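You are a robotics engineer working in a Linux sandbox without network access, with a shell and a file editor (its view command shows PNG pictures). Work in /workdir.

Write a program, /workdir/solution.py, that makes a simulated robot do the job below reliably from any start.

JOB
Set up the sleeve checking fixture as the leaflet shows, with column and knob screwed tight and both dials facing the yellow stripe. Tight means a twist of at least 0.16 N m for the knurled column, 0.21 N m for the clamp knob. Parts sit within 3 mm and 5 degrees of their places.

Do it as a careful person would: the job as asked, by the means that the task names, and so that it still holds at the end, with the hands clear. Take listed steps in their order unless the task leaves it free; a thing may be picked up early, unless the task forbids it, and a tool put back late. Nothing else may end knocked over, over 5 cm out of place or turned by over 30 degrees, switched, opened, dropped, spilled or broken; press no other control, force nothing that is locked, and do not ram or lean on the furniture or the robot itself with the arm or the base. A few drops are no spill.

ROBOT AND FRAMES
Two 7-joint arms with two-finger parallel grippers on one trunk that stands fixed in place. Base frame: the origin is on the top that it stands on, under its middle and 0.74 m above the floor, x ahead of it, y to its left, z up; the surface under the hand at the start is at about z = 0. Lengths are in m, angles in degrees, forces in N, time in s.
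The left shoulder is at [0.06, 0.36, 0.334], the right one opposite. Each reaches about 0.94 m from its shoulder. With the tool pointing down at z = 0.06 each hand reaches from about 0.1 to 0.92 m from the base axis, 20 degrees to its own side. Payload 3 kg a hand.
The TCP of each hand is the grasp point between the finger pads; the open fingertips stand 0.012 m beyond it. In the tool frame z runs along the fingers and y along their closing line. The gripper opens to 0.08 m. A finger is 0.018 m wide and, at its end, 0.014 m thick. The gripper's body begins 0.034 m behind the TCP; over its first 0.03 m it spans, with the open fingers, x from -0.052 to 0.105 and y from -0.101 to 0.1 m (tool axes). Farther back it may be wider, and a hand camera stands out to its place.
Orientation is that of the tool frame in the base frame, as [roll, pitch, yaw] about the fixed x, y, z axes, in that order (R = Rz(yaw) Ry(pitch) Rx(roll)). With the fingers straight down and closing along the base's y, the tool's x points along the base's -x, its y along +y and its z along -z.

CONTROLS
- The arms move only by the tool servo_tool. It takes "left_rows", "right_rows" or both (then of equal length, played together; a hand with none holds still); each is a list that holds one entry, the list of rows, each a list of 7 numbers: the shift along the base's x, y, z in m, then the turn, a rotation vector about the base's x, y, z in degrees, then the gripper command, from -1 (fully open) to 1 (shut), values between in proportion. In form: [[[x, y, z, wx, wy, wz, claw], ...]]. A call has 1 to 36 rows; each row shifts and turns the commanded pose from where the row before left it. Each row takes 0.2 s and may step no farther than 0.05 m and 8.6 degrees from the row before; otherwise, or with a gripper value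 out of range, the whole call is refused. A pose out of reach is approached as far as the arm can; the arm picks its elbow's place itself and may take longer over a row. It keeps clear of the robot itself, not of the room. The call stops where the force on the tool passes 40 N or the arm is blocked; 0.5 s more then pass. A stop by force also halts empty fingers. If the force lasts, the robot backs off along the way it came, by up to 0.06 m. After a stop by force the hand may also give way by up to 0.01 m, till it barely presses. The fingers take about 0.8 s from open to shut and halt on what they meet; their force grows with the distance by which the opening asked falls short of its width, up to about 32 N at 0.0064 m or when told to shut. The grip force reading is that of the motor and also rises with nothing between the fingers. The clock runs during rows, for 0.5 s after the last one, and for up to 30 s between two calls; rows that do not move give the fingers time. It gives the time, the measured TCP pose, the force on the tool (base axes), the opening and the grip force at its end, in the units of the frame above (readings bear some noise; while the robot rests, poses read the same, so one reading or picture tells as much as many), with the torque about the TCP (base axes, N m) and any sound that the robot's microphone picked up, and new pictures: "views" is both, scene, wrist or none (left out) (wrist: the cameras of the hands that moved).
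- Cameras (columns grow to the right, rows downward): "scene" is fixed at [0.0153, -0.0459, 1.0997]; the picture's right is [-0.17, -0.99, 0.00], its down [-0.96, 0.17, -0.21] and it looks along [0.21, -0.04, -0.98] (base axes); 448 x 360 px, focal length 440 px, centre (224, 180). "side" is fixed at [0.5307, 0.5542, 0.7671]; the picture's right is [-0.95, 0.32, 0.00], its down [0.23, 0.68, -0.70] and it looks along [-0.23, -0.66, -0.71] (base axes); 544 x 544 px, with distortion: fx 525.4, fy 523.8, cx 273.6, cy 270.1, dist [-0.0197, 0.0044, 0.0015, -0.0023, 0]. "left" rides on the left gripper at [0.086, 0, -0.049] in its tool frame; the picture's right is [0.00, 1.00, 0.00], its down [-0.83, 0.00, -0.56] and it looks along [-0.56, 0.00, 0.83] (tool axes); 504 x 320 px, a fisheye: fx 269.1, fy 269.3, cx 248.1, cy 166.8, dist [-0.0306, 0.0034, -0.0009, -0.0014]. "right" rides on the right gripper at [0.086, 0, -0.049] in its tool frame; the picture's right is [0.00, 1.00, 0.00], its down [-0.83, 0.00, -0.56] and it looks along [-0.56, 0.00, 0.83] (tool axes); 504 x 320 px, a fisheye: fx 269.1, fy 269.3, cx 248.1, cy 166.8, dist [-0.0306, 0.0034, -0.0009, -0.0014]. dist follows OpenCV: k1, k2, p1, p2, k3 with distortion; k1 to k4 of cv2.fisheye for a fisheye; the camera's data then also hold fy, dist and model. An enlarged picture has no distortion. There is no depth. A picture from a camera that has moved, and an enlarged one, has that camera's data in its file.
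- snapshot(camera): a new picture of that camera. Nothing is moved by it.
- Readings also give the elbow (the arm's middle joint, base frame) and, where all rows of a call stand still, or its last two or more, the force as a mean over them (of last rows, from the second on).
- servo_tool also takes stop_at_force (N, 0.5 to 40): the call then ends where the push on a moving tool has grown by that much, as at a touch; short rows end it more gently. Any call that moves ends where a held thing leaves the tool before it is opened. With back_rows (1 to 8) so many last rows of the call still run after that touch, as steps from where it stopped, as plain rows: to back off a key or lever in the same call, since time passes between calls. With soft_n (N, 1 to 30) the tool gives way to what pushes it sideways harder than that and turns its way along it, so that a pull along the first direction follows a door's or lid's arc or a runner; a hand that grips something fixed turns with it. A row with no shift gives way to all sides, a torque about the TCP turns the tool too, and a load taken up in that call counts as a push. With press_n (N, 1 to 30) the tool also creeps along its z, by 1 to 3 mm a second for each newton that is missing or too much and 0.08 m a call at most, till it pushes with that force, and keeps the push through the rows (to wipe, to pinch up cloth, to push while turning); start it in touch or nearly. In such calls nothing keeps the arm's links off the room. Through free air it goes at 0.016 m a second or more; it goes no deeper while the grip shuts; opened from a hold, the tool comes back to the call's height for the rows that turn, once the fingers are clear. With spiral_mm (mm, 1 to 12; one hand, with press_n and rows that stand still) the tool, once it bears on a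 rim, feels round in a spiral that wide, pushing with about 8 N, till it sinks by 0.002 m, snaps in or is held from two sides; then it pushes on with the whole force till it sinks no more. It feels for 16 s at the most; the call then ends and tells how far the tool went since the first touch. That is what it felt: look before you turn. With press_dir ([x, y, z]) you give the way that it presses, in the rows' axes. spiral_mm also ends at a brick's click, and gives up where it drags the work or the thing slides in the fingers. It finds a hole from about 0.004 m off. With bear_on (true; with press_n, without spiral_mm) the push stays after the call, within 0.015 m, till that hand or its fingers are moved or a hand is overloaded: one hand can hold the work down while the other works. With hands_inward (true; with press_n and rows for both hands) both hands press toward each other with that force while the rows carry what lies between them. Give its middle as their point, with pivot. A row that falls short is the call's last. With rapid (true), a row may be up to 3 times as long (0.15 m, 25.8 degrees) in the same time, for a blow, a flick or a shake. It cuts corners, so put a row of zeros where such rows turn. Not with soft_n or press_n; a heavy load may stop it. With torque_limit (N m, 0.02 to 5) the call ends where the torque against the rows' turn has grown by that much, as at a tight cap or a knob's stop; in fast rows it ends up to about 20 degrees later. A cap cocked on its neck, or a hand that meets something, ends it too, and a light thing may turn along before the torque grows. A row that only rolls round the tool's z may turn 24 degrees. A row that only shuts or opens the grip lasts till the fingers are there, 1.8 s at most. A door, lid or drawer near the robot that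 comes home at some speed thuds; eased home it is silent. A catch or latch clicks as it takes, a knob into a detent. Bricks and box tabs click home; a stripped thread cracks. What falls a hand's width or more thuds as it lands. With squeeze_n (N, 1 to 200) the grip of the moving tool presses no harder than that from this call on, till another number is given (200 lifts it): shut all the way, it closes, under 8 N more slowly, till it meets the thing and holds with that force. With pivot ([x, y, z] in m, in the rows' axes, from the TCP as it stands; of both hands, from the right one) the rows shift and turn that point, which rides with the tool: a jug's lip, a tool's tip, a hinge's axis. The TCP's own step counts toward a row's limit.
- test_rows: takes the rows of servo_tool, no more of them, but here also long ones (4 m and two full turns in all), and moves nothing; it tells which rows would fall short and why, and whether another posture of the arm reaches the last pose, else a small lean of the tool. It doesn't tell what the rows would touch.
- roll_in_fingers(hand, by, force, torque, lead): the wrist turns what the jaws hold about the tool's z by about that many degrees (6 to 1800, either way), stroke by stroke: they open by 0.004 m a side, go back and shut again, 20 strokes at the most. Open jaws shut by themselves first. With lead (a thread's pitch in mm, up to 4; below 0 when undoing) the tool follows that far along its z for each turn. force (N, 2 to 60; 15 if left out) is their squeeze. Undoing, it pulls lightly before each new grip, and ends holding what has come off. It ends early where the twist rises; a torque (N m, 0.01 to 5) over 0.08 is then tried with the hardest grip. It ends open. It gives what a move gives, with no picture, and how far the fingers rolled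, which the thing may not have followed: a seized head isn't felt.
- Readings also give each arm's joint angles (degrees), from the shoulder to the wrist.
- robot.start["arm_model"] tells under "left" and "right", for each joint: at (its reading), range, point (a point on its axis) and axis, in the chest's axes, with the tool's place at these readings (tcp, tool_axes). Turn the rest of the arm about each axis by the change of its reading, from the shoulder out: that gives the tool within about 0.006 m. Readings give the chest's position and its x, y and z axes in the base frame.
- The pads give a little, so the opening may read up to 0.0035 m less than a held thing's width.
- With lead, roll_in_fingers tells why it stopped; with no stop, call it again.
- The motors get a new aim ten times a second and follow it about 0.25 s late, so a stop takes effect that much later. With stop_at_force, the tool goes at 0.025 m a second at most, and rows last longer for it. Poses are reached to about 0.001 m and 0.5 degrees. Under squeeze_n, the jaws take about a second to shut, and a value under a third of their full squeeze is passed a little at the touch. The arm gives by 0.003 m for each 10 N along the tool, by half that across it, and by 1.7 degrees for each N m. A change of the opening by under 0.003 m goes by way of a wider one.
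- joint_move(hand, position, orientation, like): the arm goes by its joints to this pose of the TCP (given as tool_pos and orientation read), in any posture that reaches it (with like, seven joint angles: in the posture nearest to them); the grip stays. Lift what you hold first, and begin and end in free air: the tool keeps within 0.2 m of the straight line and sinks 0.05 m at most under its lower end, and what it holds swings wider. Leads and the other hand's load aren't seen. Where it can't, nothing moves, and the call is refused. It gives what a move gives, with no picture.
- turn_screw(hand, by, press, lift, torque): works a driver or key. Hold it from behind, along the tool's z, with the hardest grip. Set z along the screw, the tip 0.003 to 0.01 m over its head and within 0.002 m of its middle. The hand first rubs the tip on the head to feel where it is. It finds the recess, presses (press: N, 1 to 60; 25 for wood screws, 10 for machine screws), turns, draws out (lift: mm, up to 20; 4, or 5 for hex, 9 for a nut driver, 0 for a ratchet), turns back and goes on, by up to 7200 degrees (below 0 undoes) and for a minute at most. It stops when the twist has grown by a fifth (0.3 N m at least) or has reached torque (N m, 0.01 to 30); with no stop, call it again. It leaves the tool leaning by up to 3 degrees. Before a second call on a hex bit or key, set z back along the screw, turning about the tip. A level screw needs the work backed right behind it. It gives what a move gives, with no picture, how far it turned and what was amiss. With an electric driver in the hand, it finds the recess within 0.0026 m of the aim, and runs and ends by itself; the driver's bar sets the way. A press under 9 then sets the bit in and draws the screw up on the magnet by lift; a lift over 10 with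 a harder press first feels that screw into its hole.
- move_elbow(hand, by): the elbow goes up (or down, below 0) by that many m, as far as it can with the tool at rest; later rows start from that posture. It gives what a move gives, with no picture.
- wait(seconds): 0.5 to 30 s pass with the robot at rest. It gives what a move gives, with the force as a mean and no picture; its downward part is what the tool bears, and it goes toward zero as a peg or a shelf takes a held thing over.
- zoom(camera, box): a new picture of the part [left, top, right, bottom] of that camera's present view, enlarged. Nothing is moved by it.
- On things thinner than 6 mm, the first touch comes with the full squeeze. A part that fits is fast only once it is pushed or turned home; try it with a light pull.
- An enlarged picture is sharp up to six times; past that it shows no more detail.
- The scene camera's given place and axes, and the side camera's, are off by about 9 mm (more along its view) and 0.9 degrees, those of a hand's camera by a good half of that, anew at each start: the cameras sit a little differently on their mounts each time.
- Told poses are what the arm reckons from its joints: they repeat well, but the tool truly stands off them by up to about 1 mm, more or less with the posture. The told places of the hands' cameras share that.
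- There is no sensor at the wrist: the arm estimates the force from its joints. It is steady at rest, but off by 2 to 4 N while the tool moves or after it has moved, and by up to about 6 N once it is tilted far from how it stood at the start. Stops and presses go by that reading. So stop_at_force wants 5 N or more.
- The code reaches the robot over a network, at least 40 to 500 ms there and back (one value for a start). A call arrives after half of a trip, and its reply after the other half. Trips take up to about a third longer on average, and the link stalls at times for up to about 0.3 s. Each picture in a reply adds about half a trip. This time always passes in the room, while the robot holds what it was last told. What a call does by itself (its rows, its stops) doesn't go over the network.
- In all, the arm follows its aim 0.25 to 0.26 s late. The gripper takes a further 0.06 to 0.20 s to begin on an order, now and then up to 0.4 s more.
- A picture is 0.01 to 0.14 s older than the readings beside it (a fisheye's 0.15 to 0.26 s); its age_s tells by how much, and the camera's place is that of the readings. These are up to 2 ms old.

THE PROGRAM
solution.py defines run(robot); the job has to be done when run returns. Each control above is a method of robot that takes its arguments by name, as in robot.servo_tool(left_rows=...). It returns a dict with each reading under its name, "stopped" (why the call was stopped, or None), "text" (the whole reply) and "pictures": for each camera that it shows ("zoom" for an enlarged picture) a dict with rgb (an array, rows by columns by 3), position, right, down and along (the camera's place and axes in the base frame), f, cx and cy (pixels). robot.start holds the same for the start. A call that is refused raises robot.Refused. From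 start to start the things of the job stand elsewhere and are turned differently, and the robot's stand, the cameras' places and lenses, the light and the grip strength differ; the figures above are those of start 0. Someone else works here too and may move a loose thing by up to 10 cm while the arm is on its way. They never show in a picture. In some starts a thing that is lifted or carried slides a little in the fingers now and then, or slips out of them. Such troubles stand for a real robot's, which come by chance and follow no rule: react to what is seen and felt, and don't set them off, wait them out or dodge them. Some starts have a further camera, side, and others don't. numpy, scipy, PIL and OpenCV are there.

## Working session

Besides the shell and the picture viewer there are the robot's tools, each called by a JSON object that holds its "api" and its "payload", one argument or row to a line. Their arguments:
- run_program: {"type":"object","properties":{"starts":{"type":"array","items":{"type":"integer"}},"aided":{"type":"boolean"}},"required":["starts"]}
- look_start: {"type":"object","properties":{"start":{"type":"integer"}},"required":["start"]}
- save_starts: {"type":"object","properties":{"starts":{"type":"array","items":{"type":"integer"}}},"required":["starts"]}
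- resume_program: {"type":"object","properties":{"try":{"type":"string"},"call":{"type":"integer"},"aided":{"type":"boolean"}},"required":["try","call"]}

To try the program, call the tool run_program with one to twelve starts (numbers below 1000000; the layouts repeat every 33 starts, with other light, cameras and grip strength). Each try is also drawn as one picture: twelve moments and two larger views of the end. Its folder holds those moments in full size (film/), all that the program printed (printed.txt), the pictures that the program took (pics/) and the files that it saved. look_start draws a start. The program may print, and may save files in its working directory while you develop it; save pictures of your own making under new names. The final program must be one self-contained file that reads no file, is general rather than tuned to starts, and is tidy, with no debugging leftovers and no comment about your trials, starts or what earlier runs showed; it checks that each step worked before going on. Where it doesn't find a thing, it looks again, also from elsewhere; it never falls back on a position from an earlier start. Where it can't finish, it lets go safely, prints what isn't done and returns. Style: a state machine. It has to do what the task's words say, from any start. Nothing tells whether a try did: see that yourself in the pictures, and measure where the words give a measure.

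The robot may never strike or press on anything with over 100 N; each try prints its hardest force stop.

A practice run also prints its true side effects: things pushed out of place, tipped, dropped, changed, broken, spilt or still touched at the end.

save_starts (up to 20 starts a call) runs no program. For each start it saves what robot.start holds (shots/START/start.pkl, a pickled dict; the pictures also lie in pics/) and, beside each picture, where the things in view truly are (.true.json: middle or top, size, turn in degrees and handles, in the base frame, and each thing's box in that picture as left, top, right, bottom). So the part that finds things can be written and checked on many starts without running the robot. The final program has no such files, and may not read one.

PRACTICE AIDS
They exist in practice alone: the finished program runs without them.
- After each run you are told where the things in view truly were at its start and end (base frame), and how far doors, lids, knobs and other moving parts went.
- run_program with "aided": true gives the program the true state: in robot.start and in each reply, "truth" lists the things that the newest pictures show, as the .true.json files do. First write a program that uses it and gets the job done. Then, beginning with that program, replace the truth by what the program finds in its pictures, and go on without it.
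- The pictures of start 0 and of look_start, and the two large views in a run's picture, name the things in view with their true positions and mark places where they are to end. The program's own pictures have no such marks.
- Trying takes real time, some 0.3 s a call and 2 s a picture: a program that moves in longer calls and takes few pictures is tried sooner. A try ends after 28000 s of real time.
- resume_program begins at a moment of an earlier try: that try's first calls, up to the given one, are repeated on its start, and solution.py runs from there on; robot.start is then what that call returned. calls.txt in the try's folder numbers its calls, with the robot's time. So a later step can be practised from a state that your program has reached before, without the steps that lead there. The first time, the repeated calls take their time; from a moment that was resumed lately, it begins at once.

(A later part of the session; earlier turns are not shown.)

```bash
cd /workdir && mkdir -p bak && cp -r src bak/src_0330 && cat src/a_head.py src/b_shapes.py src/bb_parts.py
```

```text
"""Sets up the sleeve checking fixture with a two-armed robot."""
import itertools
from contextlib import suppress
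from dataclasses import dataclass, field
from enum import Enum, auto
from functools import cache, cached_property

import cv2
import numpy as np
from scipy.optimize import least_squares
from scipy.spatial.transform import Rotation

MM = 0.001
X, Y, Z = np.eye(3)


# ---------------------------------------------------------------- poses

def dot(a, b):
    return np.einsum("...i,...i->...", a, b)


def unit(v):
    v = np.asarray(v, float)
    return v / (np.sqrt(dot(v, v))[..., None] + 1e-12)


def turn(axis, degrees):
    return Rotation.from_rotvec(unit(axis) * np.radians(degrees)).as_matrix()


def pose(position=(0, 0, 0), rotation=None):
    T = np.eye(4)
    T[:3, 3] = position
    if rotation is not None:
        T[:3, :3] = rotation
    return T


def inverse(T):
    return pose(-T[:3, :3].T @ T[:3, 3], T[:3, :3].T)


def apply(T, points):
    return np.asarray(points) @ T[:3, :3].T + T[:3, 3]


def apply_all(poses, vectors, shift=True):
    return vectors @ poses[:, :3, :3].transpose(0, 2, 1) + (poses[:, None, :3, 3] if shift else 0)


def shifted(T, by):
    return pose(T[:3, 3] + by, T[:3, :3])


def axes(z, x):
    """The rotation with this z axis whose x axis is nearest to x."""
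    z = unit(z)
    y = unit(np.cross(z, x))
    return np.column_stack([np.cross(y, z), y, z])


def aligning(a, b):
    """The smallest rotation that takes direction a to direction b."""
    return turn(np.cross(a, b) + 1e-12 * Y, angle(a, b))


def angle(a, b):
    return float(np.degrees(np.arccos(np.clip(unit(a) @ unit(b), -1, 1))))


def heading(degrees):
    return np.array([np.cos(np.radians(degrees)), np.sin(np.radians(degrees)), 0.0])


def rotation_vector(R):
    return Rotation.from_matrix(R).as_rotvec()


def nudge(step):
    """The pose of a small step: three shifts, then a rotation vector."""
    return pose(step[:3], Rotation.from_rotvec(step[3:]).as_matrix())


def distance(a, b):
    return float(np.linalg.norm(np.asarray(a) - np.asarray(b)))


def upright(T):
    return pose(T[:3, 3], aligning(T[:3, 2], Z) @ T[:3, :3])


SPINS = np.array([pose(rotation=turn(Z, degrees)) for degrees in range(0, 360, 15)])


# ---------------------------------------------------------------- shapes

@dataclass
class Solid:
    """A box, or a cylinder about its z axis; half holds its half sizes."""
    pose: np.ndarray
    half: np.ndarray
    round: bool = False

    def moved(self, T):
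        return Solid(T @ self.pose, self.half, self.round)

    def local(self, points):
        """The x, y and z of the points in the solid's frame."""
        points = np.asarray(points, float)
        turned_back = self.pose[:3, :3].T @ (points - self.pose[:3, 3]).reshape(-1, 3).T
        return turned_back.reshape(3, *points.shape[:-1])

    def gap(self, points):
        """Signed distance of the points from the surface."""
        x, y, z = np.abs(self.local(points))
        if self.round:
            x, y = np.sqrt(x * x + y * y), 0.0
        x, y, z = x - self.half[0], y - self.half[1], z - self.half[2]
        outside = np.sqrt(np.maximum(x, 0) ** 2 + np.maximum(y, 0) ** 2 + np.maximum(z, 0) ** 2)
        return outside + np.minimum(np.maximum(np.maximum(x, y), z), 0)

    def hides(self, points, eye, slack=0.3 * MM):
        """Whether the solid stands between each point and the eye."""
        starts, half = self.local(points), self.half - slack
        ways = [end - start + 1e-12 for start, end in zip(starts, self.local(eye))]
        first, last = 0.0, 1.0
        for k in (2,) if self.round else (0, 1, 2):
            middle, reach = -starts[k] / ways[k], half[k] / np.abs(ways[k])
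            first, last = np.maximum(first, middle - reach), np.minimum(last, middle + reach)
        if self.round:
            (x, y, _), (dx, dy, _) = starts, ways
            length = dx * dx + dy * dy
            middle = -(x * dx + y * dy) / length
            reach = np.sqrt(np.maximum(middle ** 2 - (x * x + y * y - half[0] ** 2) / length, 0))
            first, last = np.maximum(first, middle - reach), np.minimum(last, middle + reach)
        return first < last

    def skin(self, spacing):
        """Points spread over the surface."""
        ticks = [np.linspace(-h, h, int(np.ceil(2 * h / spacing)) + 1) for h in self.half]
        if self.round:
            points = []
            for r in ticks[0][ticks[0] >= -1e-9]:
                around = np.linspace(0, 2 * np.pi, int(2 * np.pi * r / spacing) + 6, endpoint=False)
                for z in (ticks[2] if r > self.half[0] - 1e-9 else ticks[2][[0, -1]]):
                    points.append(np.column_stack([r * np.cos(around), r * np.sin(around), 0 * around + z]))
            return apply(self.pose, np.vstack(points))
        grid = np.stack(np.meshgrid(*ticks), axis=-1).reshape(-1, 3)
        return apply(self.pose, grid[(np.abs(grid) > self.half - 1e-9).any(axis=1)])


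def box(xs, ys, zs):
    """The box between these limits in mm."""
    limits = np.sort(np.array([xs, ys, zs], float), axis=1) * MM
    return Solid(pose(limits.mean(axis=1)), (limits[:, 1] - limits[:, 0]) / 2)


def cylinder(radius, zs, at=(0, 0)):
    """The upright cylinder of these measures in mm."""
    solid = box((at[0] - radius, at[0] + radius), (at[1] - radius, at[1] + radius), zs)
    solid.round = True
    return solid


def rod(start, end, radius):
    """The cylinder round a line, reaching a little beyond its ends."""
    half = distance(start, end) / 2 + 0.7 * radius
    return Solid(pose((start + end) / 2, aligning(Z, end - start)), np.array([radius, radius, half]), True)


def clearance(solids, points, radii=0.0, reach=0.05):
    """The least gap, up to reach, between the solids and balls; the last axis but one counts the balls."""
    gaps = np.full(points.shape[:-1], reach)
    flat = points.reshape(-1, 3)
    low, high = flat.min(axis=0), flat.max(axis=0)
    for solid in solids:
        extent = np.abs(solid.pose[:3, :3]) @ solid.half + reach + np.max(radii)
        if (solid.pose[:3, 3] + extent > low).all() and (solid.pose[:3, 3] - extent < high).all():
            gaps = np.minimum(gaps, solid.gap(points) - radii)
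    return gaps.min(axis=-1)


class Shape:
    """What a thing looks like and the room it takes up; built from measures in mm.

    An edge sample is a point, its direction, the normals of the two faces that meet there and
    the weight it has when both faces are seen. A patch is a point on a face with its colour.
    The spine is a stretch of the z axis inside a shiny rod, which shows glints rather than an outline.
    """

    def __init__(self, spacing=2.0, spine=()):
        self.spacing, self.spine = spacing, np.outer(spine, MM * Z)
        self.solids, self.edge_list, self.patch_list = [], [], []

    def add_edges(self, frame, points, directions, one, other, weight):
        points = np.asarray(points, float)
        vectors = [np.broadcast_to(v, points.shape) @ frame[:3, :3].T for v in (directions, one, other)]
        self.edge_list.append(np.column_stack([apply(frame, points * MM), *vectors, np.full(len(points), weight)]))

    def add_patches(self, frame, points, normals, colour):
        if colour:
            normals = np.broadcast_to(normals, np.shape(points)) @ frame[:3, :3].T
            self.patch_list.append((apply(frame, np.asarray(points) * MM), normals, colour))

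    def spokes(self, radius):
        around = np.linspace(0, 2 * np.pi, max(12, int(2 * np.pi * radius / self.spacing)), endpoint=False)
        return np.column_stack([np.cos(around), np.sin(around), 0 * around])

    def circle(self, radius, centre, weight=1.0, normal=Z):
        """A circle drawn on, or a hole in, a level face."""
        out = self.spokes(radius)
        self.add_edges(np.eye(4), out * radius + centre, np.cross(Z, out), normal, normal, weight)
        return self

    def line(self, start, end, one=Z, other=Z, weight=1.0):
        count = max(2, int(distance(start, end) / self.spacing))
        points = np.linspace(start, end, count + 2)[1:-1]
        self.add_edges(np.eye(4), points, unit(np.subtract(end, start)), one, other, weight)
        return self

    def outline(self, corners, normal=Z, weight=1.0):
        """A polygon drawn on a face."""
        for start, end in zip(corners, corners[1:] + corners[:1]):
            self.line(start, end, normal, normal, weight)
        return self

    def block(self, xs, ys, zs, colour=None, crease=0.5):
        self.solids.append(box(xs, ys, zs))
        limits = np.array([xs, ys, zs], float)
        for along in range(3):
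            a, b = (along + 1) % 3, (along + 2) % 3
            for i, j in itertools.product((0, 1), repeat=2):
                ends = limits.T.copy()
                ends[:, a], ends[:, b] = limits[a, i], limits[b, j]
                self.line(*ends, np.eye(3)[a] * (2 * i - 1), np.eye(3)[b] * (2 * j - 1), crease)
        grid = np.meshgrid(np.linspace(*xs, 14)[1:-1], np.linspace(*ys, 8)[1:-1])
        for level, normal in zip(zs, (-Z, Z)):
            self.add_patches(np.eye(4), np.column_stack([grid[0].ravel(), grid[1].ravel(), np.full(72, level)]),
                             normal, colour)
        return self

    def lathe(self, profile, solids, frame=np.eye(4), crease=0.5):
        """A turned body. The profile goes (radius, height, colour from here on) outward, up and inward."""
        self.solids += [cylinder(r, (low, high)).moved(frame) for r, low, high in solids]
        corners = np.array([corner[:2] for corner in profile], float)
        steps = np.diff(corners, axis=0)
        normals = unit(np.column_stack([steps[:, 1], -steps[:, 0]]))
        for k, (radius, height) in enumerate(corners):
            if radius > 0:
                out = self.spokes(radius)
                one, other = (normals[np.clip(i, 0, len(normals) - 1)] for i in (k - 1, k))
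                self.add_edges(frame, out * radius + Z * height, np.cross(Z, out), out * one[0] + Z * one[1],
                               out * other[0] + Z * other[1], crease)
        for corner, step, normal, entry in zip(corners, steps, normals, profile):
            count = int(np.linalg.norm(step) / self.spacing)
            for radius, height in corner + step * ((np.arange(count) + 0.5) / max(count, 1))[:, None]:
                out = self.spokes(radius / 2)
                self.add_patches(frame, out * radius + Z * height, out * normal[0] + Z * normal[1],
                                 entry[2] if len(entry) > 2 else None)
                if normal[0] > 0.99:
                    out = np.array([heading(a) for a in range(0, 360, 10)])
                    self.add_edges(frame, out * radius + Z * height, Z, out @ turn(Z, 5), out @ turn(Z, -5), 0)
        return self

    def done(self):
        random = np.random.default_rng(0)
        edges = random.permutation(np.vstack(self.edge_list))
        self.points, self.directions, self.one, self.other = np.split(edges[:, :12], 4, axis=1)
        self.crease = edges[:, 12]
        self.patches = {}
        for colour in {entry[2] for entry in self.patch_list}:
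            chosen = [entry for entry in self.patch_list if entry[2] == colour]
            points, normals = (np.vstack([entry[k] for entry in chosen]) for k in (0, 1))
            some = random.random(len(points)) < 120 / sum(len(entry[0]) for entry in self.patch_list)
            self.patches[colour] = points[some], normals[some]
        self.middle = (self.points.min(axis=0) + self.points.max(axis=0)) / 2
        self.radius = np.linalg.norm(self.points - self.middle, axis=1).max()
        self.loose = self.radius < 0.1
        self.skin = np.vstack([solid.skin(max(4 * MM, self.radius / 12)) for solid in self.solids])
        self.balls = self.covering_balls()
        return self

    def covering_balls(self):
        sizes = np.ptp(self.skin, axis=0)
        ordered = self.skin[np.argsort(self.skin[:, sizes.argmax()])]
        pieces = np.array_split(ordered, int(round(sizes.max() / np.median(sizes))))
        middles = [(piece.min(axis=0) + piece.max(axis=0)) / 2 for piece in pieces]
        return np.array([[*middle, np.linalg.norm(piece - middle, axis=1).max()]
                         for piece, middle in zip(pieces, middles)])

    def placed(self, T):
        return [solid.moved(T) for solid in self.solids]

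    def hides_own(self, points, eye):
        hidden = np.zeros(points.shape[:-1], bool)
        for solid in self.solids:
            hidden |= solid.hides(points, eye) & (solid.gap(points) > -0.8 * MM)
        return hidden


# ---------------------------------------------------------------- the things of the job, in mm

BASE_TOP = 22
BASE_HOLES = {"rest": [(-28, 0), (14, 24.25), (14, -24.25)], "centre": (0, 0), "pillar": (0, -76), "stud": (0, 76)}
STRIPE = (-53.7, -42.3), (-60.3, 60.3)
PIN_BLOCK_TOP = 19
PIN_BLOCK_HOLES = [("pillar", 5, 50, 13), ("spigot", 5, -50, 22), ("bush", 68, 40, 13), ("bush", 68, -40, 13),
                   ("button", -55, 62, 10), ("button", -55, 0, 10), ("button", -55, -62, 10)]
BUSH_SPACING = 26.5
DIAL_CENTRE = 64
LEAFLET_PANEL = 80.3
LEAFLET_SLOPE = pose((-96 * MM, 0, 3 * MM), turn(Y, -60))


def rectangle(xs, ys, z):
    return [(xs[0], ys[0], z), (xs[1], ys[0], z), (xs[1], ys[1], z), (xs[0], ys[1], z)]


def base_shape():
    """The stripe is on the -x side."""
    shape = Shape().block((-57.7, 50.3), (-105, 105), (0, BASE_TOP), crease=0.1)
    shape.solids += [box((-57.7, 50.3), (-128, 128), (0, 6)), cylinder(5, (0, 36), BASE_HOLES["stud"])]
    shape.solids += [cylinder(5, (0, 11), (x, y)) for x in (-42, 34) for y in (-118, 118)]
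    for hole in (*BASE_HOLES["rest"], BASE_HOLES["centre"], BASE_HOLES["pillar"]):
        shape.circle(7.4, (*hole, BASE_TOP))
    return shape.outline(rectangle(*STRIPE, BASE_TOP)).done()


def pin_block_shape():
    shape = Shape(3).block((-92, 92), (-95, 95), (0, PIN_BLOCK_TOP), crease=0.2)
    for kind, x, y, ring in PIN_BLOCK_HOLES:
        shape.circle(ring, (x, y, PIN_BLOCK_TOP)).circle(7.3 if kind == "bush" else 5.7, (x, y, PIN_BLOCK_TOP))
    return shape.done()


def parts_board_shape():
    shape = Shape(3).block((-122, 122), (-120, 120), (0, 8), crease=0.2).block((71, 103), (-75, 75), (8, 48))
    for y in (75, -45):
        shape.block((-112, -72), (y - 5, y + 5), (8, 18))
    for x, y, z, radius in ((3, 0, 8, 31), (-2, 85, 8, 16), (10, -85.5, 8, 20), (-44, -85.5, 8, 16),
                            (87, 42, 48, 4.5), (87, -42, 48, 4.5)):
        shape.circle(radius, (x, y, z))
    return shape.done()


def leaflet_shape():
    """A sheet that leans away from the robot, with its grid of panels."""
    sheet = Shape(5).outline(rectangle((0, 297), (-210, 210), 0)).outline(rectangle((7.5, 269), (-200, 200), 0))
    for x in (95, 183):
        sheet.line((x, -200, 0), (x, 200, 0))
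    for y in LEAFLET_PANEL * np.array([-1.5, -0.5, 0.5, 1.5]):
        sheet.line((95, y, 0), (269, y, 0))
    shape = Shape()
    for edges in sheet.edge_list:
        shape.add_edges(LEAFLET_SLOPE, edges[:, :3] / MM, edges[:, 3:6], Z, Z, 1.0)
    shape.solids = [box((0, 302), (-214, 214), (-150, 3)).moved(LEAFLET_SLOPE), box((-97, 97), (-210, 210), (0, 4))]
    return shape.done()


def bridge_shape():
    shape = Shape().block((-14, 14), (-92, 92), (0, 12), "blue", crease=0.3)
    for y, radius in ((76, 5.5), (BUSH_SPACING, 7.1)):
        for side, (z, normal) in itertools.product((-1, 1), ((0, -Z), (12, Z))):
            shape.circle(radius, (0, side * y, z), normal=normal)
    return shape.done()


def dial_shape():
    """The stem runs up the z axis from the tip, and the face looks along -x."""
    shape = Shape(1.5, range(2, 37, 2))
    shape.lathe([(1, 0), (2, 1), (2, 13), (4, 14), (4, 37), (6.5, 37), (6.5, 43)],
                [(2, 0, 13), (4, 13, 37), (6.5, 37, 44)])
    shape.lathe([(3.5, 85), (3.5, 91.5), (0, 92)], [(3.5, 84, 92)])
    return shape.lathe([(0, -9, "grey"), (19.5, -9), (20.5, -8), (20.5, 3), (22, 3, "dark"), (22, 9, "dark"),
                        (19.3, 9, "pale"), (0, 9)], [(20.5, -9, 9), (22, 3, 9)],
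                       pose(Z * DIAL_CENTRE * MM, turn(Y, -90)), 0.3).done()


def knob_shape():
    shape = Shape(1.5).circle(5, (0, 0, 0), 4, -Z)
    return shape.lathe([(5, 0, "red"), (16.4, 0, "red"), (16.4, 16.5), (14, 19, "red"), (0, 19)], [(16.4, 0, 19)]).done()


def turned(profile, solids, spacing=1.5):
    return Shape(spacing).lathe(profile, solids).done()


SHAPES = {
    "base": base_shape(), "pin block": pin_block_shape(), "parts board": parts_board_shape(),
    "leaflet": leaflet_shape(), "bridge": bridge_shape(), "dial": dial_shape(), "knob": knob_shape(),
    "button": turned([(0, 0), (3.8, 0), (5, 1.2), (5, 13), (7, 13, "brass"), (7, 23.2), (6.2, 24, "brass"), (0, 24)],
                     [(5, 0, 24), (7, 13, 24)], 1.0),
    "spigot": turned([(0, 0), (3.8, 0), (5, 1.2), (5, 13, "orange"), (18.6, 13, "orange"), (18.6, 32),
                      (16.6, 34, "orange"), (0, 34)], [(5, 0, 34), (18.6, 13, 34)]),
    "column": turned([(5, 0, "dark"), (13, 0, "dark"), (13, 58, "dark"), (5, 58), (5, 88), (4, 89, "grey"), (0, 89)],
                     [(13, 0, 58), (5, 58, 89)]),
    "pillar": turned([(0, 0), (5, 0), (5, 13), (10, 13), (10, 71, "grey"), (4.9, 71), (4.9, 85), (3.1, 88, "grey"),
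                      (0, 88)], [(5, 0, 13), (10, 13, 71), (4.9, 71, 88)]),
    "sleeve": turned([(19, 0), (28, 0), (28, 19, "green"), (28, 24), (28, 30, "grey"), (25, 30), (25, 24, "grey"),
                      (19.2, 18.3), (19, 0)], [(28, 0, 30)]),
    "washer": turned([(5.3, 0), (13, 0), (13, 7.4), (12.4, 8, "grey"), (5.6, 8), (5.3, 0)], [(13, 0, 8)], 1.2),
    "bush": turned([(4.3, 0, "brass"), (6.8, 0, "brass"), (6.8, 11, "brass"), (10, 11, "brass"), (10, 19.4),
                    (9.4, 20, "brass"), (5.2, 20), (4.3, 19), (4.3, 0)], [(6.8, 0, 20), (10, 11, 20)], 1.0),
}
```

```bash
cd /workdir && cat src/c_arm.py src/d_vision.py
```

```text
# ---------------------------------------------------------------- arm kinematics

EASY_POSTURE = np.radians([0, -10, 0, 120, 0, 50, -30])
JOINT_MARGIN = np.radians(5)
FULL_OPENING = 80 * MM
TOOL_DOWN = np.diag([-1.0, 1.0, -1.0])
CAMERA_ON_TOOL = MM * np.array([86, 0, -49])
PALM = [box((-23, 23), (-93, 93), (-100, -34)), box((-23, 23), (-101, 101), (-100, -41)),
        box((-32, 32), (-70, 70), (-100, -42)), box((-54, -30), (-18, 18), (-84, -47)),
        box((30, 96), (-8, 8), (-95, -62)),
        box((-15, 15), (-9.5, 17), (-38, -8.5)).moved(pose(CAMERA_ON_TOOL, axes((-0.56, 0, 0.83), Y)))]
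WRIST_BALLS = MM * np.array([(0, 0, -135, 55), (0, 0, -200, 58), (0, 0, -245, 52)])
HAND_BALLS = MM * np.array([(0, 0, -5, 22), (0, 42, -8, 26), (0, -42, -8, 26), (0, 0, -68, 50), (0, 66, -66, 46),
                            (0, -66, -66, 46), (52, 0, -76, 24), (96, 0, -70, 26)])


def fingers(opening):
    inner = opening / 2 / MM
    return [box((-half, half), side * np.array([inner + near, inner + far]), zs) for side in (-1, 1)
            for half, near, far, zs in ((9, 0, 14.5, (-6, 12)), (10.5, 2, 20, (-20, -6)), (10.5, 2, 26, (-36, -20)))]


class Arm:
    """Forward and inverse kinematics, for many postures at once."""

    def __init__(self, model, chest):
        self.at = np.radians(model["at"])
        self.low, self.high = np.radians(model["range"]).T
        self.points = np.array(model["point"]) + chest
        self.axes = unit(model["axis"])
        tool_axes = np.array(model["tool_axes"])
        self.tool = pose(np.array(model["tcp"]) + chest, axes(tool_axes[2], tool_axes[0]))
        self.cross = np.array([np.cross(np.eye(3), a) for a in self.axes])

    def chain(self, q):
        """Joint points, joint axes and tool pose of postures q (n by 7)."""
        n = len(q)
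        R, p = np.tile(np.eye(3), (n, 1, 1)), np.zeros((n, 3))
        points, directions = np.empty((n, 7, 3)), np.empty((n, 7, 3))
        for j in range(7):
            points[:, j] = R @ self.points[j] + p
            directions[:, j] = R @ self.axes[j]
            a, K = (q[:, j] - self.at[j])[:, None, None], self.cross[j]
            R = R @ (np.eye(3) + np.sin(a) * K + (1 - np.cos(a)) * (K @ K))
            p = points[:, j] - R @ self.points[j]
        T = np.tile(np.eye(4), (n, 1, 1))
        T[:, :3, :3] = R @ self.tool[:3, :3]
        T[:, :3, 3] = R @ self.tool[:3, 3] + p
        return points, directions, T

    def solve(self, goals, q, rounds=40, ease=0.15):
        """Postures near q that reach the goal poses, and which of them do."""
        q = np.array(q, float)
        low, high = self.low + JOINT_MARGIN, self.high - JOINT_MARGIN
        for k in range(rounds + 1):
            points, directions, T = self.chain(q)
            spin = rotation_vector(goals[:, :3, :3] @ T[:, :3, :3].transpose(0, 2, 1))
            error = np.hstack([goals[:, :3, 3] - T[:, :3, 3], 0.25 * spin])
            if k == rounds:
                return q, np.linalg.norm(error, axis=1) < 1 * MM
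            J = np.concatenate([np.cross(directions, T[:, None, :3, 3] - points), 0.25 * directions], axis=2)
            free = np.where((q <= low) | (q >= high), 0.05, 1.0) if k % 4 else np.ones_like(q)
            drift = -free * self.strain_slope(q) * (ease if k < rounds - 6 else 0)
            rest = error - np.einsum("nji,nj->ni", J, drift)
            A = np.einsum("nji,nj,njk->nik", J, free, J) + 2e-4 * np.eye(6)
            step = drift + free * np.einsum("nji,ni->nj", J, np.linalg.solve(A, rest[..., None])[..., 0])
            step *= np.minimum(1, 0.4 / (np.abs(step).max(axis=1, keepdims=True) + 1e-9))
            q = np.clip(q + step, low, high)

    def strain(self, q):
        """How awkward postures are: elbow off to the side, joints near their ends, forearm folded onto its side."""
        near = np.maximum(0, 1 - np.minimum(q - self.low, self.high - q) / 0.5)
        folded = np.maximum(0, q[:, 3] - 2.7) * np.sin(q[:, 4]) ** 2
        return 0.5 * q[:, 2] ** 2 + 0.35 * q[:, 4] ** 2 + 2 * (near ** 2).sum(axis=1) + 25 * folded

    def strain_slope(self, q):
        slope = 8 * (np.maximum(0, 1 - (self.high - q) / 0.5) - np.maximum(0, 1 - (q - self.low) / 0.5))
        return np.clip(slope + q * [0, 0, 1, 0, 0.5, 0, 0], -2, 2)

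    def seeds(self, goals):
        """Starting postures for each goal: facing it, the last joint either way round."""
        away = goals[:, :2, 3] - self.points[0, :2]
        q = np.tile(EASY_POSTURE, (len(goals), 1))
        q[:, 0] = np.clip(np.arctan2(away[:, 1], away[:, 0]) * self.axes[0, 2], -2.5, 2.5)
        result = []
        for roll, wrist in ((-2.6, 0), (-0.8, 0), (1.0, 0), (-1.8, 1.3), (0.3, 1.3), (-1.8, -1.3), (0.3, -1.3)):
            q[:, 6], q[:, 4] = roll, wrist
            result.append(q.copy())
        for roll, wrist in ((-2.0, 2.2), (1.0, 2.2), (-2.5, -2.2), (0.3, -2.2)):
            q[:, 1], q[:, 3], q[:, 4], q[:, 5], q[:, 6] = 0.3, 2.8, wrist, 0.0, roll
            result.append(q.copy())
        return np.stack(result, axis=1)

    def postures(self, goals):
        """For each goal pose, several postures and their strain (infinite where it is missed)."""
        seeds = self.seeds(goals)
        n, k = seeds.shape[:2]
        q, reached = self.solve(np.repeat(goals, k, axis=0), seeds.reshape(-1, 7))
        return q.reshape(n, k, 7), np.where(reached, self.strain(q), np.inf).reshape(n, k)

    def roughly_in_reach(self, tools):
        """How far the wrist is inside the shell round the shoulder that it can reach."""
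        spans = np.linalg.norm(tools[:, :3, 3] - 0.21 * tools[:, :3, 2] - self.points[1], axis=1)
        return np.minimum(spans - 0.32, 0.74 - spans)

    def balls(self, q, carried=np.zeros((0, 4))):
        """Centres and radii of balls that cover the arm from the elbow on, and those that the tool carries."""
        points, directions, T = self.chain(q)
        elbow, wrist, bulge = points[:, 3], points[:, 4], 0.07 * directions[:, 5]
        links = [points[:, 2], elbow, (2 * elbow + wrist) / 3, (elbow + 2 * wrist) / 3, wrist, wrist + bulge,
                 wrist - bulge]
        on_tool = np.vstack([WRIST_BALLS, carried])
        return (np.concatenate([np.stack(links, axis=1), apply_all(T, on_tool[:, :3])], axis=1),
                np.r_[0.1, 0.11, 0.1, 0.1, 0.065, 0.06, 0.06, on_tool[:, 3]])

    def links(self, q):
        points, directions, T = (value[0] for value in self.chain(q[None]))
        return [rod(points[1] - 0.085 * directions[1], points[1] + 0.085 * directions[1], 0.07),
                rod(points[1], points[2], 0.085), rod(points[2], points[3], 0.1), rod(points[3], points[4], 0.085),
                rod(points[4] - 0.06 * directions[5], points[4] + 0.06 * directions[5], 0.06),
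                rod(apply(T, -0.14 * Z), apply(T, -0.23 * Z), 0.055)]

    def stand(self):
        """The foot and the column on it."""
        x, y, z = self.points[0] / MM
        return [cylinder(76, (0, 140), (x, y)), box((x - 160, x - 20), (y - 96, y + 96), (0, 110)),
                cylinder(68, (140, z + 60), (x, y))]


# ---------------------------------------------------------------- pictures

DIRECTIONS = 8
VIEW_ERROR = 1.0 * MM
WOOD, PALE, DARK, BRASS, ORANGE, RED, BLUE, GREEN, GLARE = range(9)
COLOURS = {"wood": [WOOD], "pale": [PALE], "dark": [DARK], "grey": [PALE, DARK], "brass": [BRASS],
           "orange": [ORANGE], "red": [RED], "blue": [BLUE], "green": [GREEN]}


def camera_pose(data):
    return pose(data["position"], axes(data["along"], data["right"]))


def tints(rgb):
    """Red over green, green over blue, and brightness, as logarithms."""
    r, g, b = cv2.split(np.log(cv2.GaussianBlur(rgb.astype(np.float32), (0, 0), 1.2) + 8))
    return cv2.merge([r - g, g - b, (r + g + b) / 3])


@dataclass
class Calibration:
    """How a camera truly sits on its mount, how far its arm stands off its readings, and how wood looks to it."""
    mount_fix: np.ndarray = field(default_factory=lambda: np.eye(4))
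    offset: np.ndarray = field(default_factory=lambda: np.zeros(3))
    wood: np.ndarray = field(default_factory=lambda: np.array([0.28, 0.35, 4.7]))

    def learn_wood(self, pictures):
        samples = np.vstack([tints(picture.rgb)[::8, ::8].reshape(-1, 3) for picture in pictures])
        for window in (0.16, 0.1, 0.07):
            like_wood = samples[(np.abs(samples - self.wood)[:, :2] < window).all(axis=1)]
            if len(like_wood) > 500:
                self.wood = np.median(like_wood, axis=0)


class Picture:
    """An enlarged picture of a hand camera. Its blockers are the parts of the robot at that moment."""

    def __init__(self, data, calibration, blockers=()):
        self.rgb = np.asarray(data["rgb"])
        self.f, self.centre = data["f"], np.array([data["cx"], data["cy"]]) - 0.5
        self.size = np.array(self.rgb.shape[1::-1])
        self.told, self.calibration = camera_pose(data), calibration
        self.blockers = [solid for solid in blockers if solid.gap(self.told[:3, 3]) > 20 * MM]
        self.correction, self.doubt = np.zeros(3), VIEW_ERROR
        self.find_edges()

    @property
    def camera(self):
        return shifted(self.told @ self.calibration.mount_fix, self.calibration.offset + self.correction)

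    @property
    def eye(self):
        return self.camera[:3, 3]

    @cached_property
    def colours(self):
        """The colour class of each pixel, judged against the wood."""
        u, v, light = cv2.split(tints(self.rgb) - self.calibration.wood.astype(np.float32))
        rules = [((u < -0.5) & (v < -0.55), BLUE), ((u > 0.28) & (v < 0.2), RED), ((u < -0.33) & (v > -0.17), GREEN),
                 ((v > 0.16) & (u - 0.2 * v > 0.11), ORANGE), (v - np.maximum(u, -0.1) > 0.15, BRASS),
                 (self.rgb.max(axis=2) > 250, GLARE), ((u + v > -0.24) & (light > -0.8), WOOD), (light < -0.25, DARK)]
        return np.select(*zip(*rules), PALE).astype(np.uint8)

    def project(self, points):
        """Pixels and depths of points."""
        camera = self.camera
        p = (points - camera[:3, 3]) @ camera[:3, :3]
        depth = np.maximum(p[..., 2], 1e-3)
        return self.f * p[..., :2] / depth[..., None] + self.centre, depth

    def inside(self, pixels, border=3):
        column, row = pixels[..., 0], pixels[..., 1]
        return (column >= border) & (row >= border) & (column < self.size[0] - border) & (row < self.size[1] - border)

    def index(self, pixels):
        at = np.clip(np.rint(pixels), 0, self.size - 1).astype(int)
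        return at[..., 1], at[..., 0]

    def on_level(self, pixels, height):
        """Where the rays through these pixels meet a level plane."""
        flat = (np.asarray(pixels, float) - self.centre) / self.f
        rays = np.concatenate([flat, np.ones_like(flat[..., :1])], axis=-1) @ self.camera[:3, :3].T
        return self.eye + rays * ((height - self.eye[2]) / np.minimum(rays[..., 2:], -0.05))

    def shows(self, points, blockers=()):
        """Which points lie in the picture with nothing in front of them."""
        shown = self.inside(self.project(points)[0])
        if shown.any():
            near = points[shown]
            centre = near.mean(axis=0)
            radius = np.linalg.norm(near - centre, axis=1).max()
            hidden = np.zeros(len(near), bool)
            for solid in in_the_way([*self.blockers, *blockers], centre, radius, self.eye):
                hidden |= solid.hides(near, self.eye) & (solid.gap(near) > 0)
            shown[shown] = ~hidden
        return shown

    def find_edges(self):
        """Finds thin edges and tables, for each pixel and direction, the nearest of them."""
        r, g, b = cv2.split(cv2.GaussianBlur(self.rgb.astype(np.float32), (0, 0), 1.1))
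        channels = cv2.merge([(r + g + b) / 3, 1.3 * (r - g), g - b])
        light = cv2.GaussianBlur(channels[..., 0], (0, 0), 7) + 25
        dx, dy = (cv2.Sobel(channels, cv2.CV_32F, i, 1 - i, scale=1 / 8) for i in (1, 0))
        xx, yy, xy = (dx * dx).sum(axis=2), (dy * dy).sum(axis=2), (dx * dy).sum(axis=2)
        across = 0.5 * np.arctan2(2 * xy, xx - yy)
        strength = np.sqrt((xx + yy + np.hypot(xx - yy, 2 * xy)) / 2) / light
        cols, rows = np.meshgrid(*(np.arange(n, dtype=np.float32) for n in self.size))
        c, s = np.cos(across), np.sin(across)
        before, after = (cv2.remap(strength, cols + k * c, rows + k * s, cv2.INTER_LINEAR) for k in (-1, 1))
        ridge = (strength >= before) & (strength > after) & (strength > max(0.009, 3.2 * np.median(strength)))
        _, labels, stats, _ = cv2.connectedComponentsWithStats(ridge.astype(np.uint8))
        ridge &= stats[labels, cv2.CC_STAT_AREA] >= 5
        offset = 0.5 * (before - after)[ridge] / (before + after - 2 * strength)[ridge]
        self.edge_normals = np.column_stack([c[ridge], s[ridge]])
        self.edges = np.column_stack([cols[ridge], rows[ridge]]) + offset[:, None] * self.edge_normals
        self.edge_table = np.vstack([[-1e4, -1e4], self.edges])
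        self.claimed = np.zeros(len(self.edge_table), bool)
        self.nearest = np.zeros((DIRECTIONS, *ridge.shape), np.uint16)
        for k in range(DIRECTIONS):
            alike = ridge & (np.cos(2 * (across - k * np.pi / DIRECTIONS)) > 0.68)
            if alike.any():
                _, labels = cv2.distanceTransformWithLabels((~alike).astype(np.uint8), cv2.DIST_L2, 3,
                                                            labelType=cv2.DIST_LABEL_PIXEL)
                self.nearest[k] = np.r_[0, np.flatnonzero(alike[ridge]) + 1][labels]

    def claim(self, shape, T):
        """Marks the edges that this thing accounts for, so that they aren't taken for a loose part."""
        if self.inside(self.project(apply(T, shape.points))[0]).sum() < 20:
            return
        fit = Fit(shape, [T], [self], spread=FIXED, samples=400).refine(2, 1)
        points, directions, weight = (values[0] for values in fit.edges_in(0, len(shape.points)))
        lines = np.zeros(self.rgb.shape[:2], np.uint8)
        ends = points[weight > 0, None] + 1.7 * MM * directions[weight > 0, None] * [[-1], [1]]
        pixels, depth = self.project(apply(fit.as_seen(0)[0], ends))
        if len(pixels):
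            cv2.polylines(lines, np.rint(pixels).astype(np.int32), False, 1, int(2 + MM * self.f / depth.mean()))
            self.claimed[1:] |= lines[self.index(self.edges)] > 0

    def match(self, points, directions, loose):
        """For model edges, in m: how far the nearest like edge is, its offset across, and that offset's direction."""
        R = self.camera[:3, :3]
        pixels, depth = self.project(points)
        flat = (pixels - self.centre) / self.f
        d = directions @ R
        normal = unit((d[..., :2] - flat * d[..., 2:])[..., ::-1] * [-1, 1])
        k = np.rint(np.arctan2(normal[..., 1], normal[..., 0]) * DIRECTIONS / np.pi).astype(int) % DIRECTIONS
        nearest = self.nearest[(k, *self.index(pixels))]
        miss = self.edge_table[nearest * ~(loose & self.claimed[nearest])] - pixels
        across = dot(miss, normal)
        away = np.maximum(np.abs(across), np.sqrt(dot(miss, miss)) - 0.7)
        slope = np.concatenate([normal, -dot(normal, flat)[..., None]], axis=-1)
        return away * depth / self.f, across * depth / self.f, slope @ R.T


def in_the_way(solids, centre, radius, eye):
    """The solids that may come between the eye and a ball."""
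    if not solids:
        return []
    line = np.linspace(centre, eye, 16)
    reach = np.linspace(radius, 0, 16) + distance(centre, eye) / 30
    middles = np.array([solid.pose[:3, 3] for solid in solids])
    sizes = np.linalg.norm([solid.half for solid in solids], axis=1)
    close = (np.linalg.norm(middles[:, None] - line, axis=2) < reach + sizes[:, None]).any(axis=1)
    return [solid for solid, near in zip(solids, close) if near and (solid.gap(line) < reach).any()]


# ---------------------------------------------------------------- fitting shapes to pictures

EDGE_ERROR = 0.14 * MM
FREE = (20, 20, 8, 30, 30, 30)
LEVEL = (20, 20, 0.02, 0.01, 0.01, 30)
FIXED = (0.02, 0.02, 0.02, 0.01, 0.01, 0.01)
FAINT_FIT, GOOD_FIT, FAIR_FIT, CLEAR_FIT = 0.3, 0.4, 0.48, 0.6


class Fit:
    """Draws many guesses of a shape's pose onto the pictures' edges at once.

    spread tells how far the truth may lie from a guess, in mm and degrees along and about the axes
    of frame. Each picture may be off as a whole by a little; that shift is fitted too.
    """

    def __init__(self, shape, guesses, pictures, blockers=(), spread=FREE, frame=np.eye(3), samples=120):
        self.shape, self.pictures, self.blockers, self.samples = shape, list(pictures), list(blockers), samples
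        self.guesses = np.array(guesses)
        self.poses = self.guesses.copy()
        self.shifts = np.zeros((len(self.poses), len(self.pictures), 3))
        spread = np.r_[np.multiply(spread[:3], MM), np.radians(spread[3:])]
        both = np.kron(np.eye(2), frame)
        self.trust = both @ np.diag(spread ** -2.0) @ both.T

    def middles(self, poses):
        return poses[:, :3, :3] @ self.shape.middle + poses[:, :3, 3]

    def as_seen(self, k):
        poses = self.poses.copy()
        poses[:, :3, 3] += self.shifts[:, k]
        return poses

    def local_eye(self, k):
        return np.einsum("hji,hj->hi", self.poses[:, :3, :3], self.pictures[k].eye - self.poses[:, :3, 3])

    def edges_in(self, k, count):
        """Edge samples that picture k should show of each pose, and their weights; all of them would sum to 1."""
        shape, eye = self.shape, self.local_eye(k)
        one, other = (eye @ n.T > dot(shape.points, n) for n in (shape.one, shape.other))
        weight = np.where(one != other, 1.0, one * shape.crease)
        chosen = np.argsort(weight == 0, axis=1, kind="stable")[:, :min(count, (weight > 0).sum(axis=1).max() + 1)]
        weight, points = np.take_along_axis(weight, chosen, axis=1), shape.points[chosen]
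        weight[shape.hides_own(points, eye[:, None])] = 0
        weight /= weight.sum(axis=1, keepdims=True) + 1e-9
        return points, shape.directions[chosen], weight * self.pictures[k].shows(apply_all(self.as_seen(k), points),
                                                                                 self.blockers)

    def match(self, k, points, directions):
        world = apply_all(self.as_seen(k), points)
        return world, *self.pictures[k].match(world, apply_all(self.poses, directions, False), self.shape.loose)

    def pixel_size(self, k):
        return np.linalg.norm(self.middles(self.poses) - self.pictures[k].eye, axis=1)[:, None] / self.pictures[k].f

    def refine(self, *reaches):
        """reaches are the distances in mm over which edges pull, stage by stage."""
        for reach in reaches:
            samples = [self.edges_in(k, self.samples) for k in range(len(self.pictures))]
            for _ in range(3):
                self.step(samples, reach * MM)
        return self

    def step(self, samples, reach):
        middles = self.middles(self.poses)
        back = np.hstack([self.middles(self.guesses) - middles,
                          rotation_vector(self.guesses[:, :3, :3] @ self.poses[:, :3, :3].transpose(0, 2, 1))])
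        damping = np.diag(np.r_[np.ones(3), np.full(3, self.shape.radius ** 2)]) * 0.3 / reach ** 2
        A, b = np.tile(self.trust + damping, (len(middles), 1, 1)), back @ self.trust
        eliminated = []
        for k, (points, directions, weight) in enumerate(samples):
            world, away, across, slope = self.match(k, points, directions)
            J = np.concatenate([slope, np.cross(world - middles[:, None], slope)], axis=-1)
            weight = weight / (1 + away ** 2 / (reach ** 2 + self.pixel_size(k) ** 2)) ** 2 / EDGE_ERROR ** 2
            H = (J * weight[..., None]).transpose(0, 2, 1) @ J
            g = np.einsum("hnk,hn->hk", J, weight * across)
            firmness = self.pictures[k].doubt ** -2
            give = np.linalg.inv(H[:, :3, :3] + firmness * np.eye(3))
            own = (give @ (g[:, :3] - firmness * self.shifts[:, k])[..., None])[..., 0]
            A += H - H[:, :, :3] @ give @ H[:, :3]
            b += g - (H[:, :, :3] @ own[..., None])[..., 0]
            eliminated.append((own, give @ H[:, :3]))
        step = np.linalg.solve(A, b[..., None])
        for k, (own, coupling) in enumerate(eliminated):
            self.shifts[:, k] += own - (coupling @ step)[..., 0]
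        self.poses[:, :3, :3] = Rotation.from_rotvec(step[:, 3:, 0]).as_matrix() @ self.poses[:, :3, :3]
        self.poses[:, :3, 3] = middles + step[:, :3, 0] - self.poses[:, :3, :3] @ self.shape.middle

    def edge_scores(self, slack=2.5 * MM):
        """For each pose: the share of its visible edges that is found, and how many whole views that rests on."""
        found, seen = np.zeros((2, len(self.poses)))
        for k in range(len(self.pictures)):
            points, directions, weight = self.edges_in(k, 2 * self.samples)
            away = self.match(k, points, directions)[1]
            close = np.exp(-0.5 * away ** 2 / (self.pixel_size(k) ** 2 + (0.2 * MM) ** 2))
            found += (weight * close).sum(axis=1) / (1 + (np.linalg.norm(self.shifts[:, k], axis=1) / slack) ** 4)
            seen += weight.sum(axis=1)
        return found / (seen + 0.15), seen

    def colour_scores(self):
        """For each pose: the share of its visible faces that has the right colour."""
        right, seen = np.full((2, len(self.poses)), 1e-3)
        for k, picture in enumerate(self.pictures):
            eye = self.local_eye(k)[:, None]
            for colour, (points, normals) in self.shape.patches.items():
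                facing = dot(unit(eye - points), normals)
                local = np.broadcast_to(points, (len(eye), *points.shape))
                world = apply_all(self.as_seen(k), local)
                classes = picture.colours[picture.index(picture.project(world)[0])]
                weight = facing * ((facing > 0.3) & ~self.shape.hides_own(local, eye) & (classes != GLARE)
                                   & picture.shows(world, self.blockers))
                right += (weight * np.isin(classes, COLOURS[colour])).sum(axis=1)
                seen += weight.sum(axis=1)
        return right / seen

    def spine_scores(self):
        """For each pose: the share of its visible spine along which some edge runs."""
        found, seen = np.ones((2, len(self.poses)))
        points = np.tile(self.shape.spine, (len(self.poses), 1, 1))
        for k, picture in enumerate(self.pictures if points.size else ()):
            world, away, _, _ = self.match(k, points, np.broadcast_to(Z, points.shape))
            shown = picture.shows(world, self.blockers) & ~self.shape.hides_own(points, self.local_eye(k)[:, None])
            found += (shown & (away < 2.5 * MM)).sum(axis=1)
            seen += shown.sum(axis=1)
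        return found / seen

    def scores(self, slack=2.5 * MM):
        """How well the pictures bear out each pose; one upside down or sunk into the table is less likely."""
        on_its_head = self.poses[:, 2, 2] < -0.7
        lowest = (self.poses[:, 2, :3] @ self.shape.points[:200].T).min(axis=1) + self.poses[:, 2, 3]
        return (self.edge_scores(slack)[0] * np.minimum(1.0, 0.2 + self.colour_scores())
                * (0.7 + 0.3 * self.spine_scores()) * (1 - 0.1 * on_its_head)
                * np.interp(lowest, [-25 * MM, -8 * MM], [0.5, 1.0]))

    def keep(self, count, slack=2.5 * MM):
        """Keeps the best poses, best first."""
        self.score = self.scores(slack)
        best = np.argsort(-self.score)[:count]
        self.guesses, self.poses, self.shifts, self.score = (
            values[best] for values in (self.guesses, self.poses, self.shifts, self.score))
        return self
```

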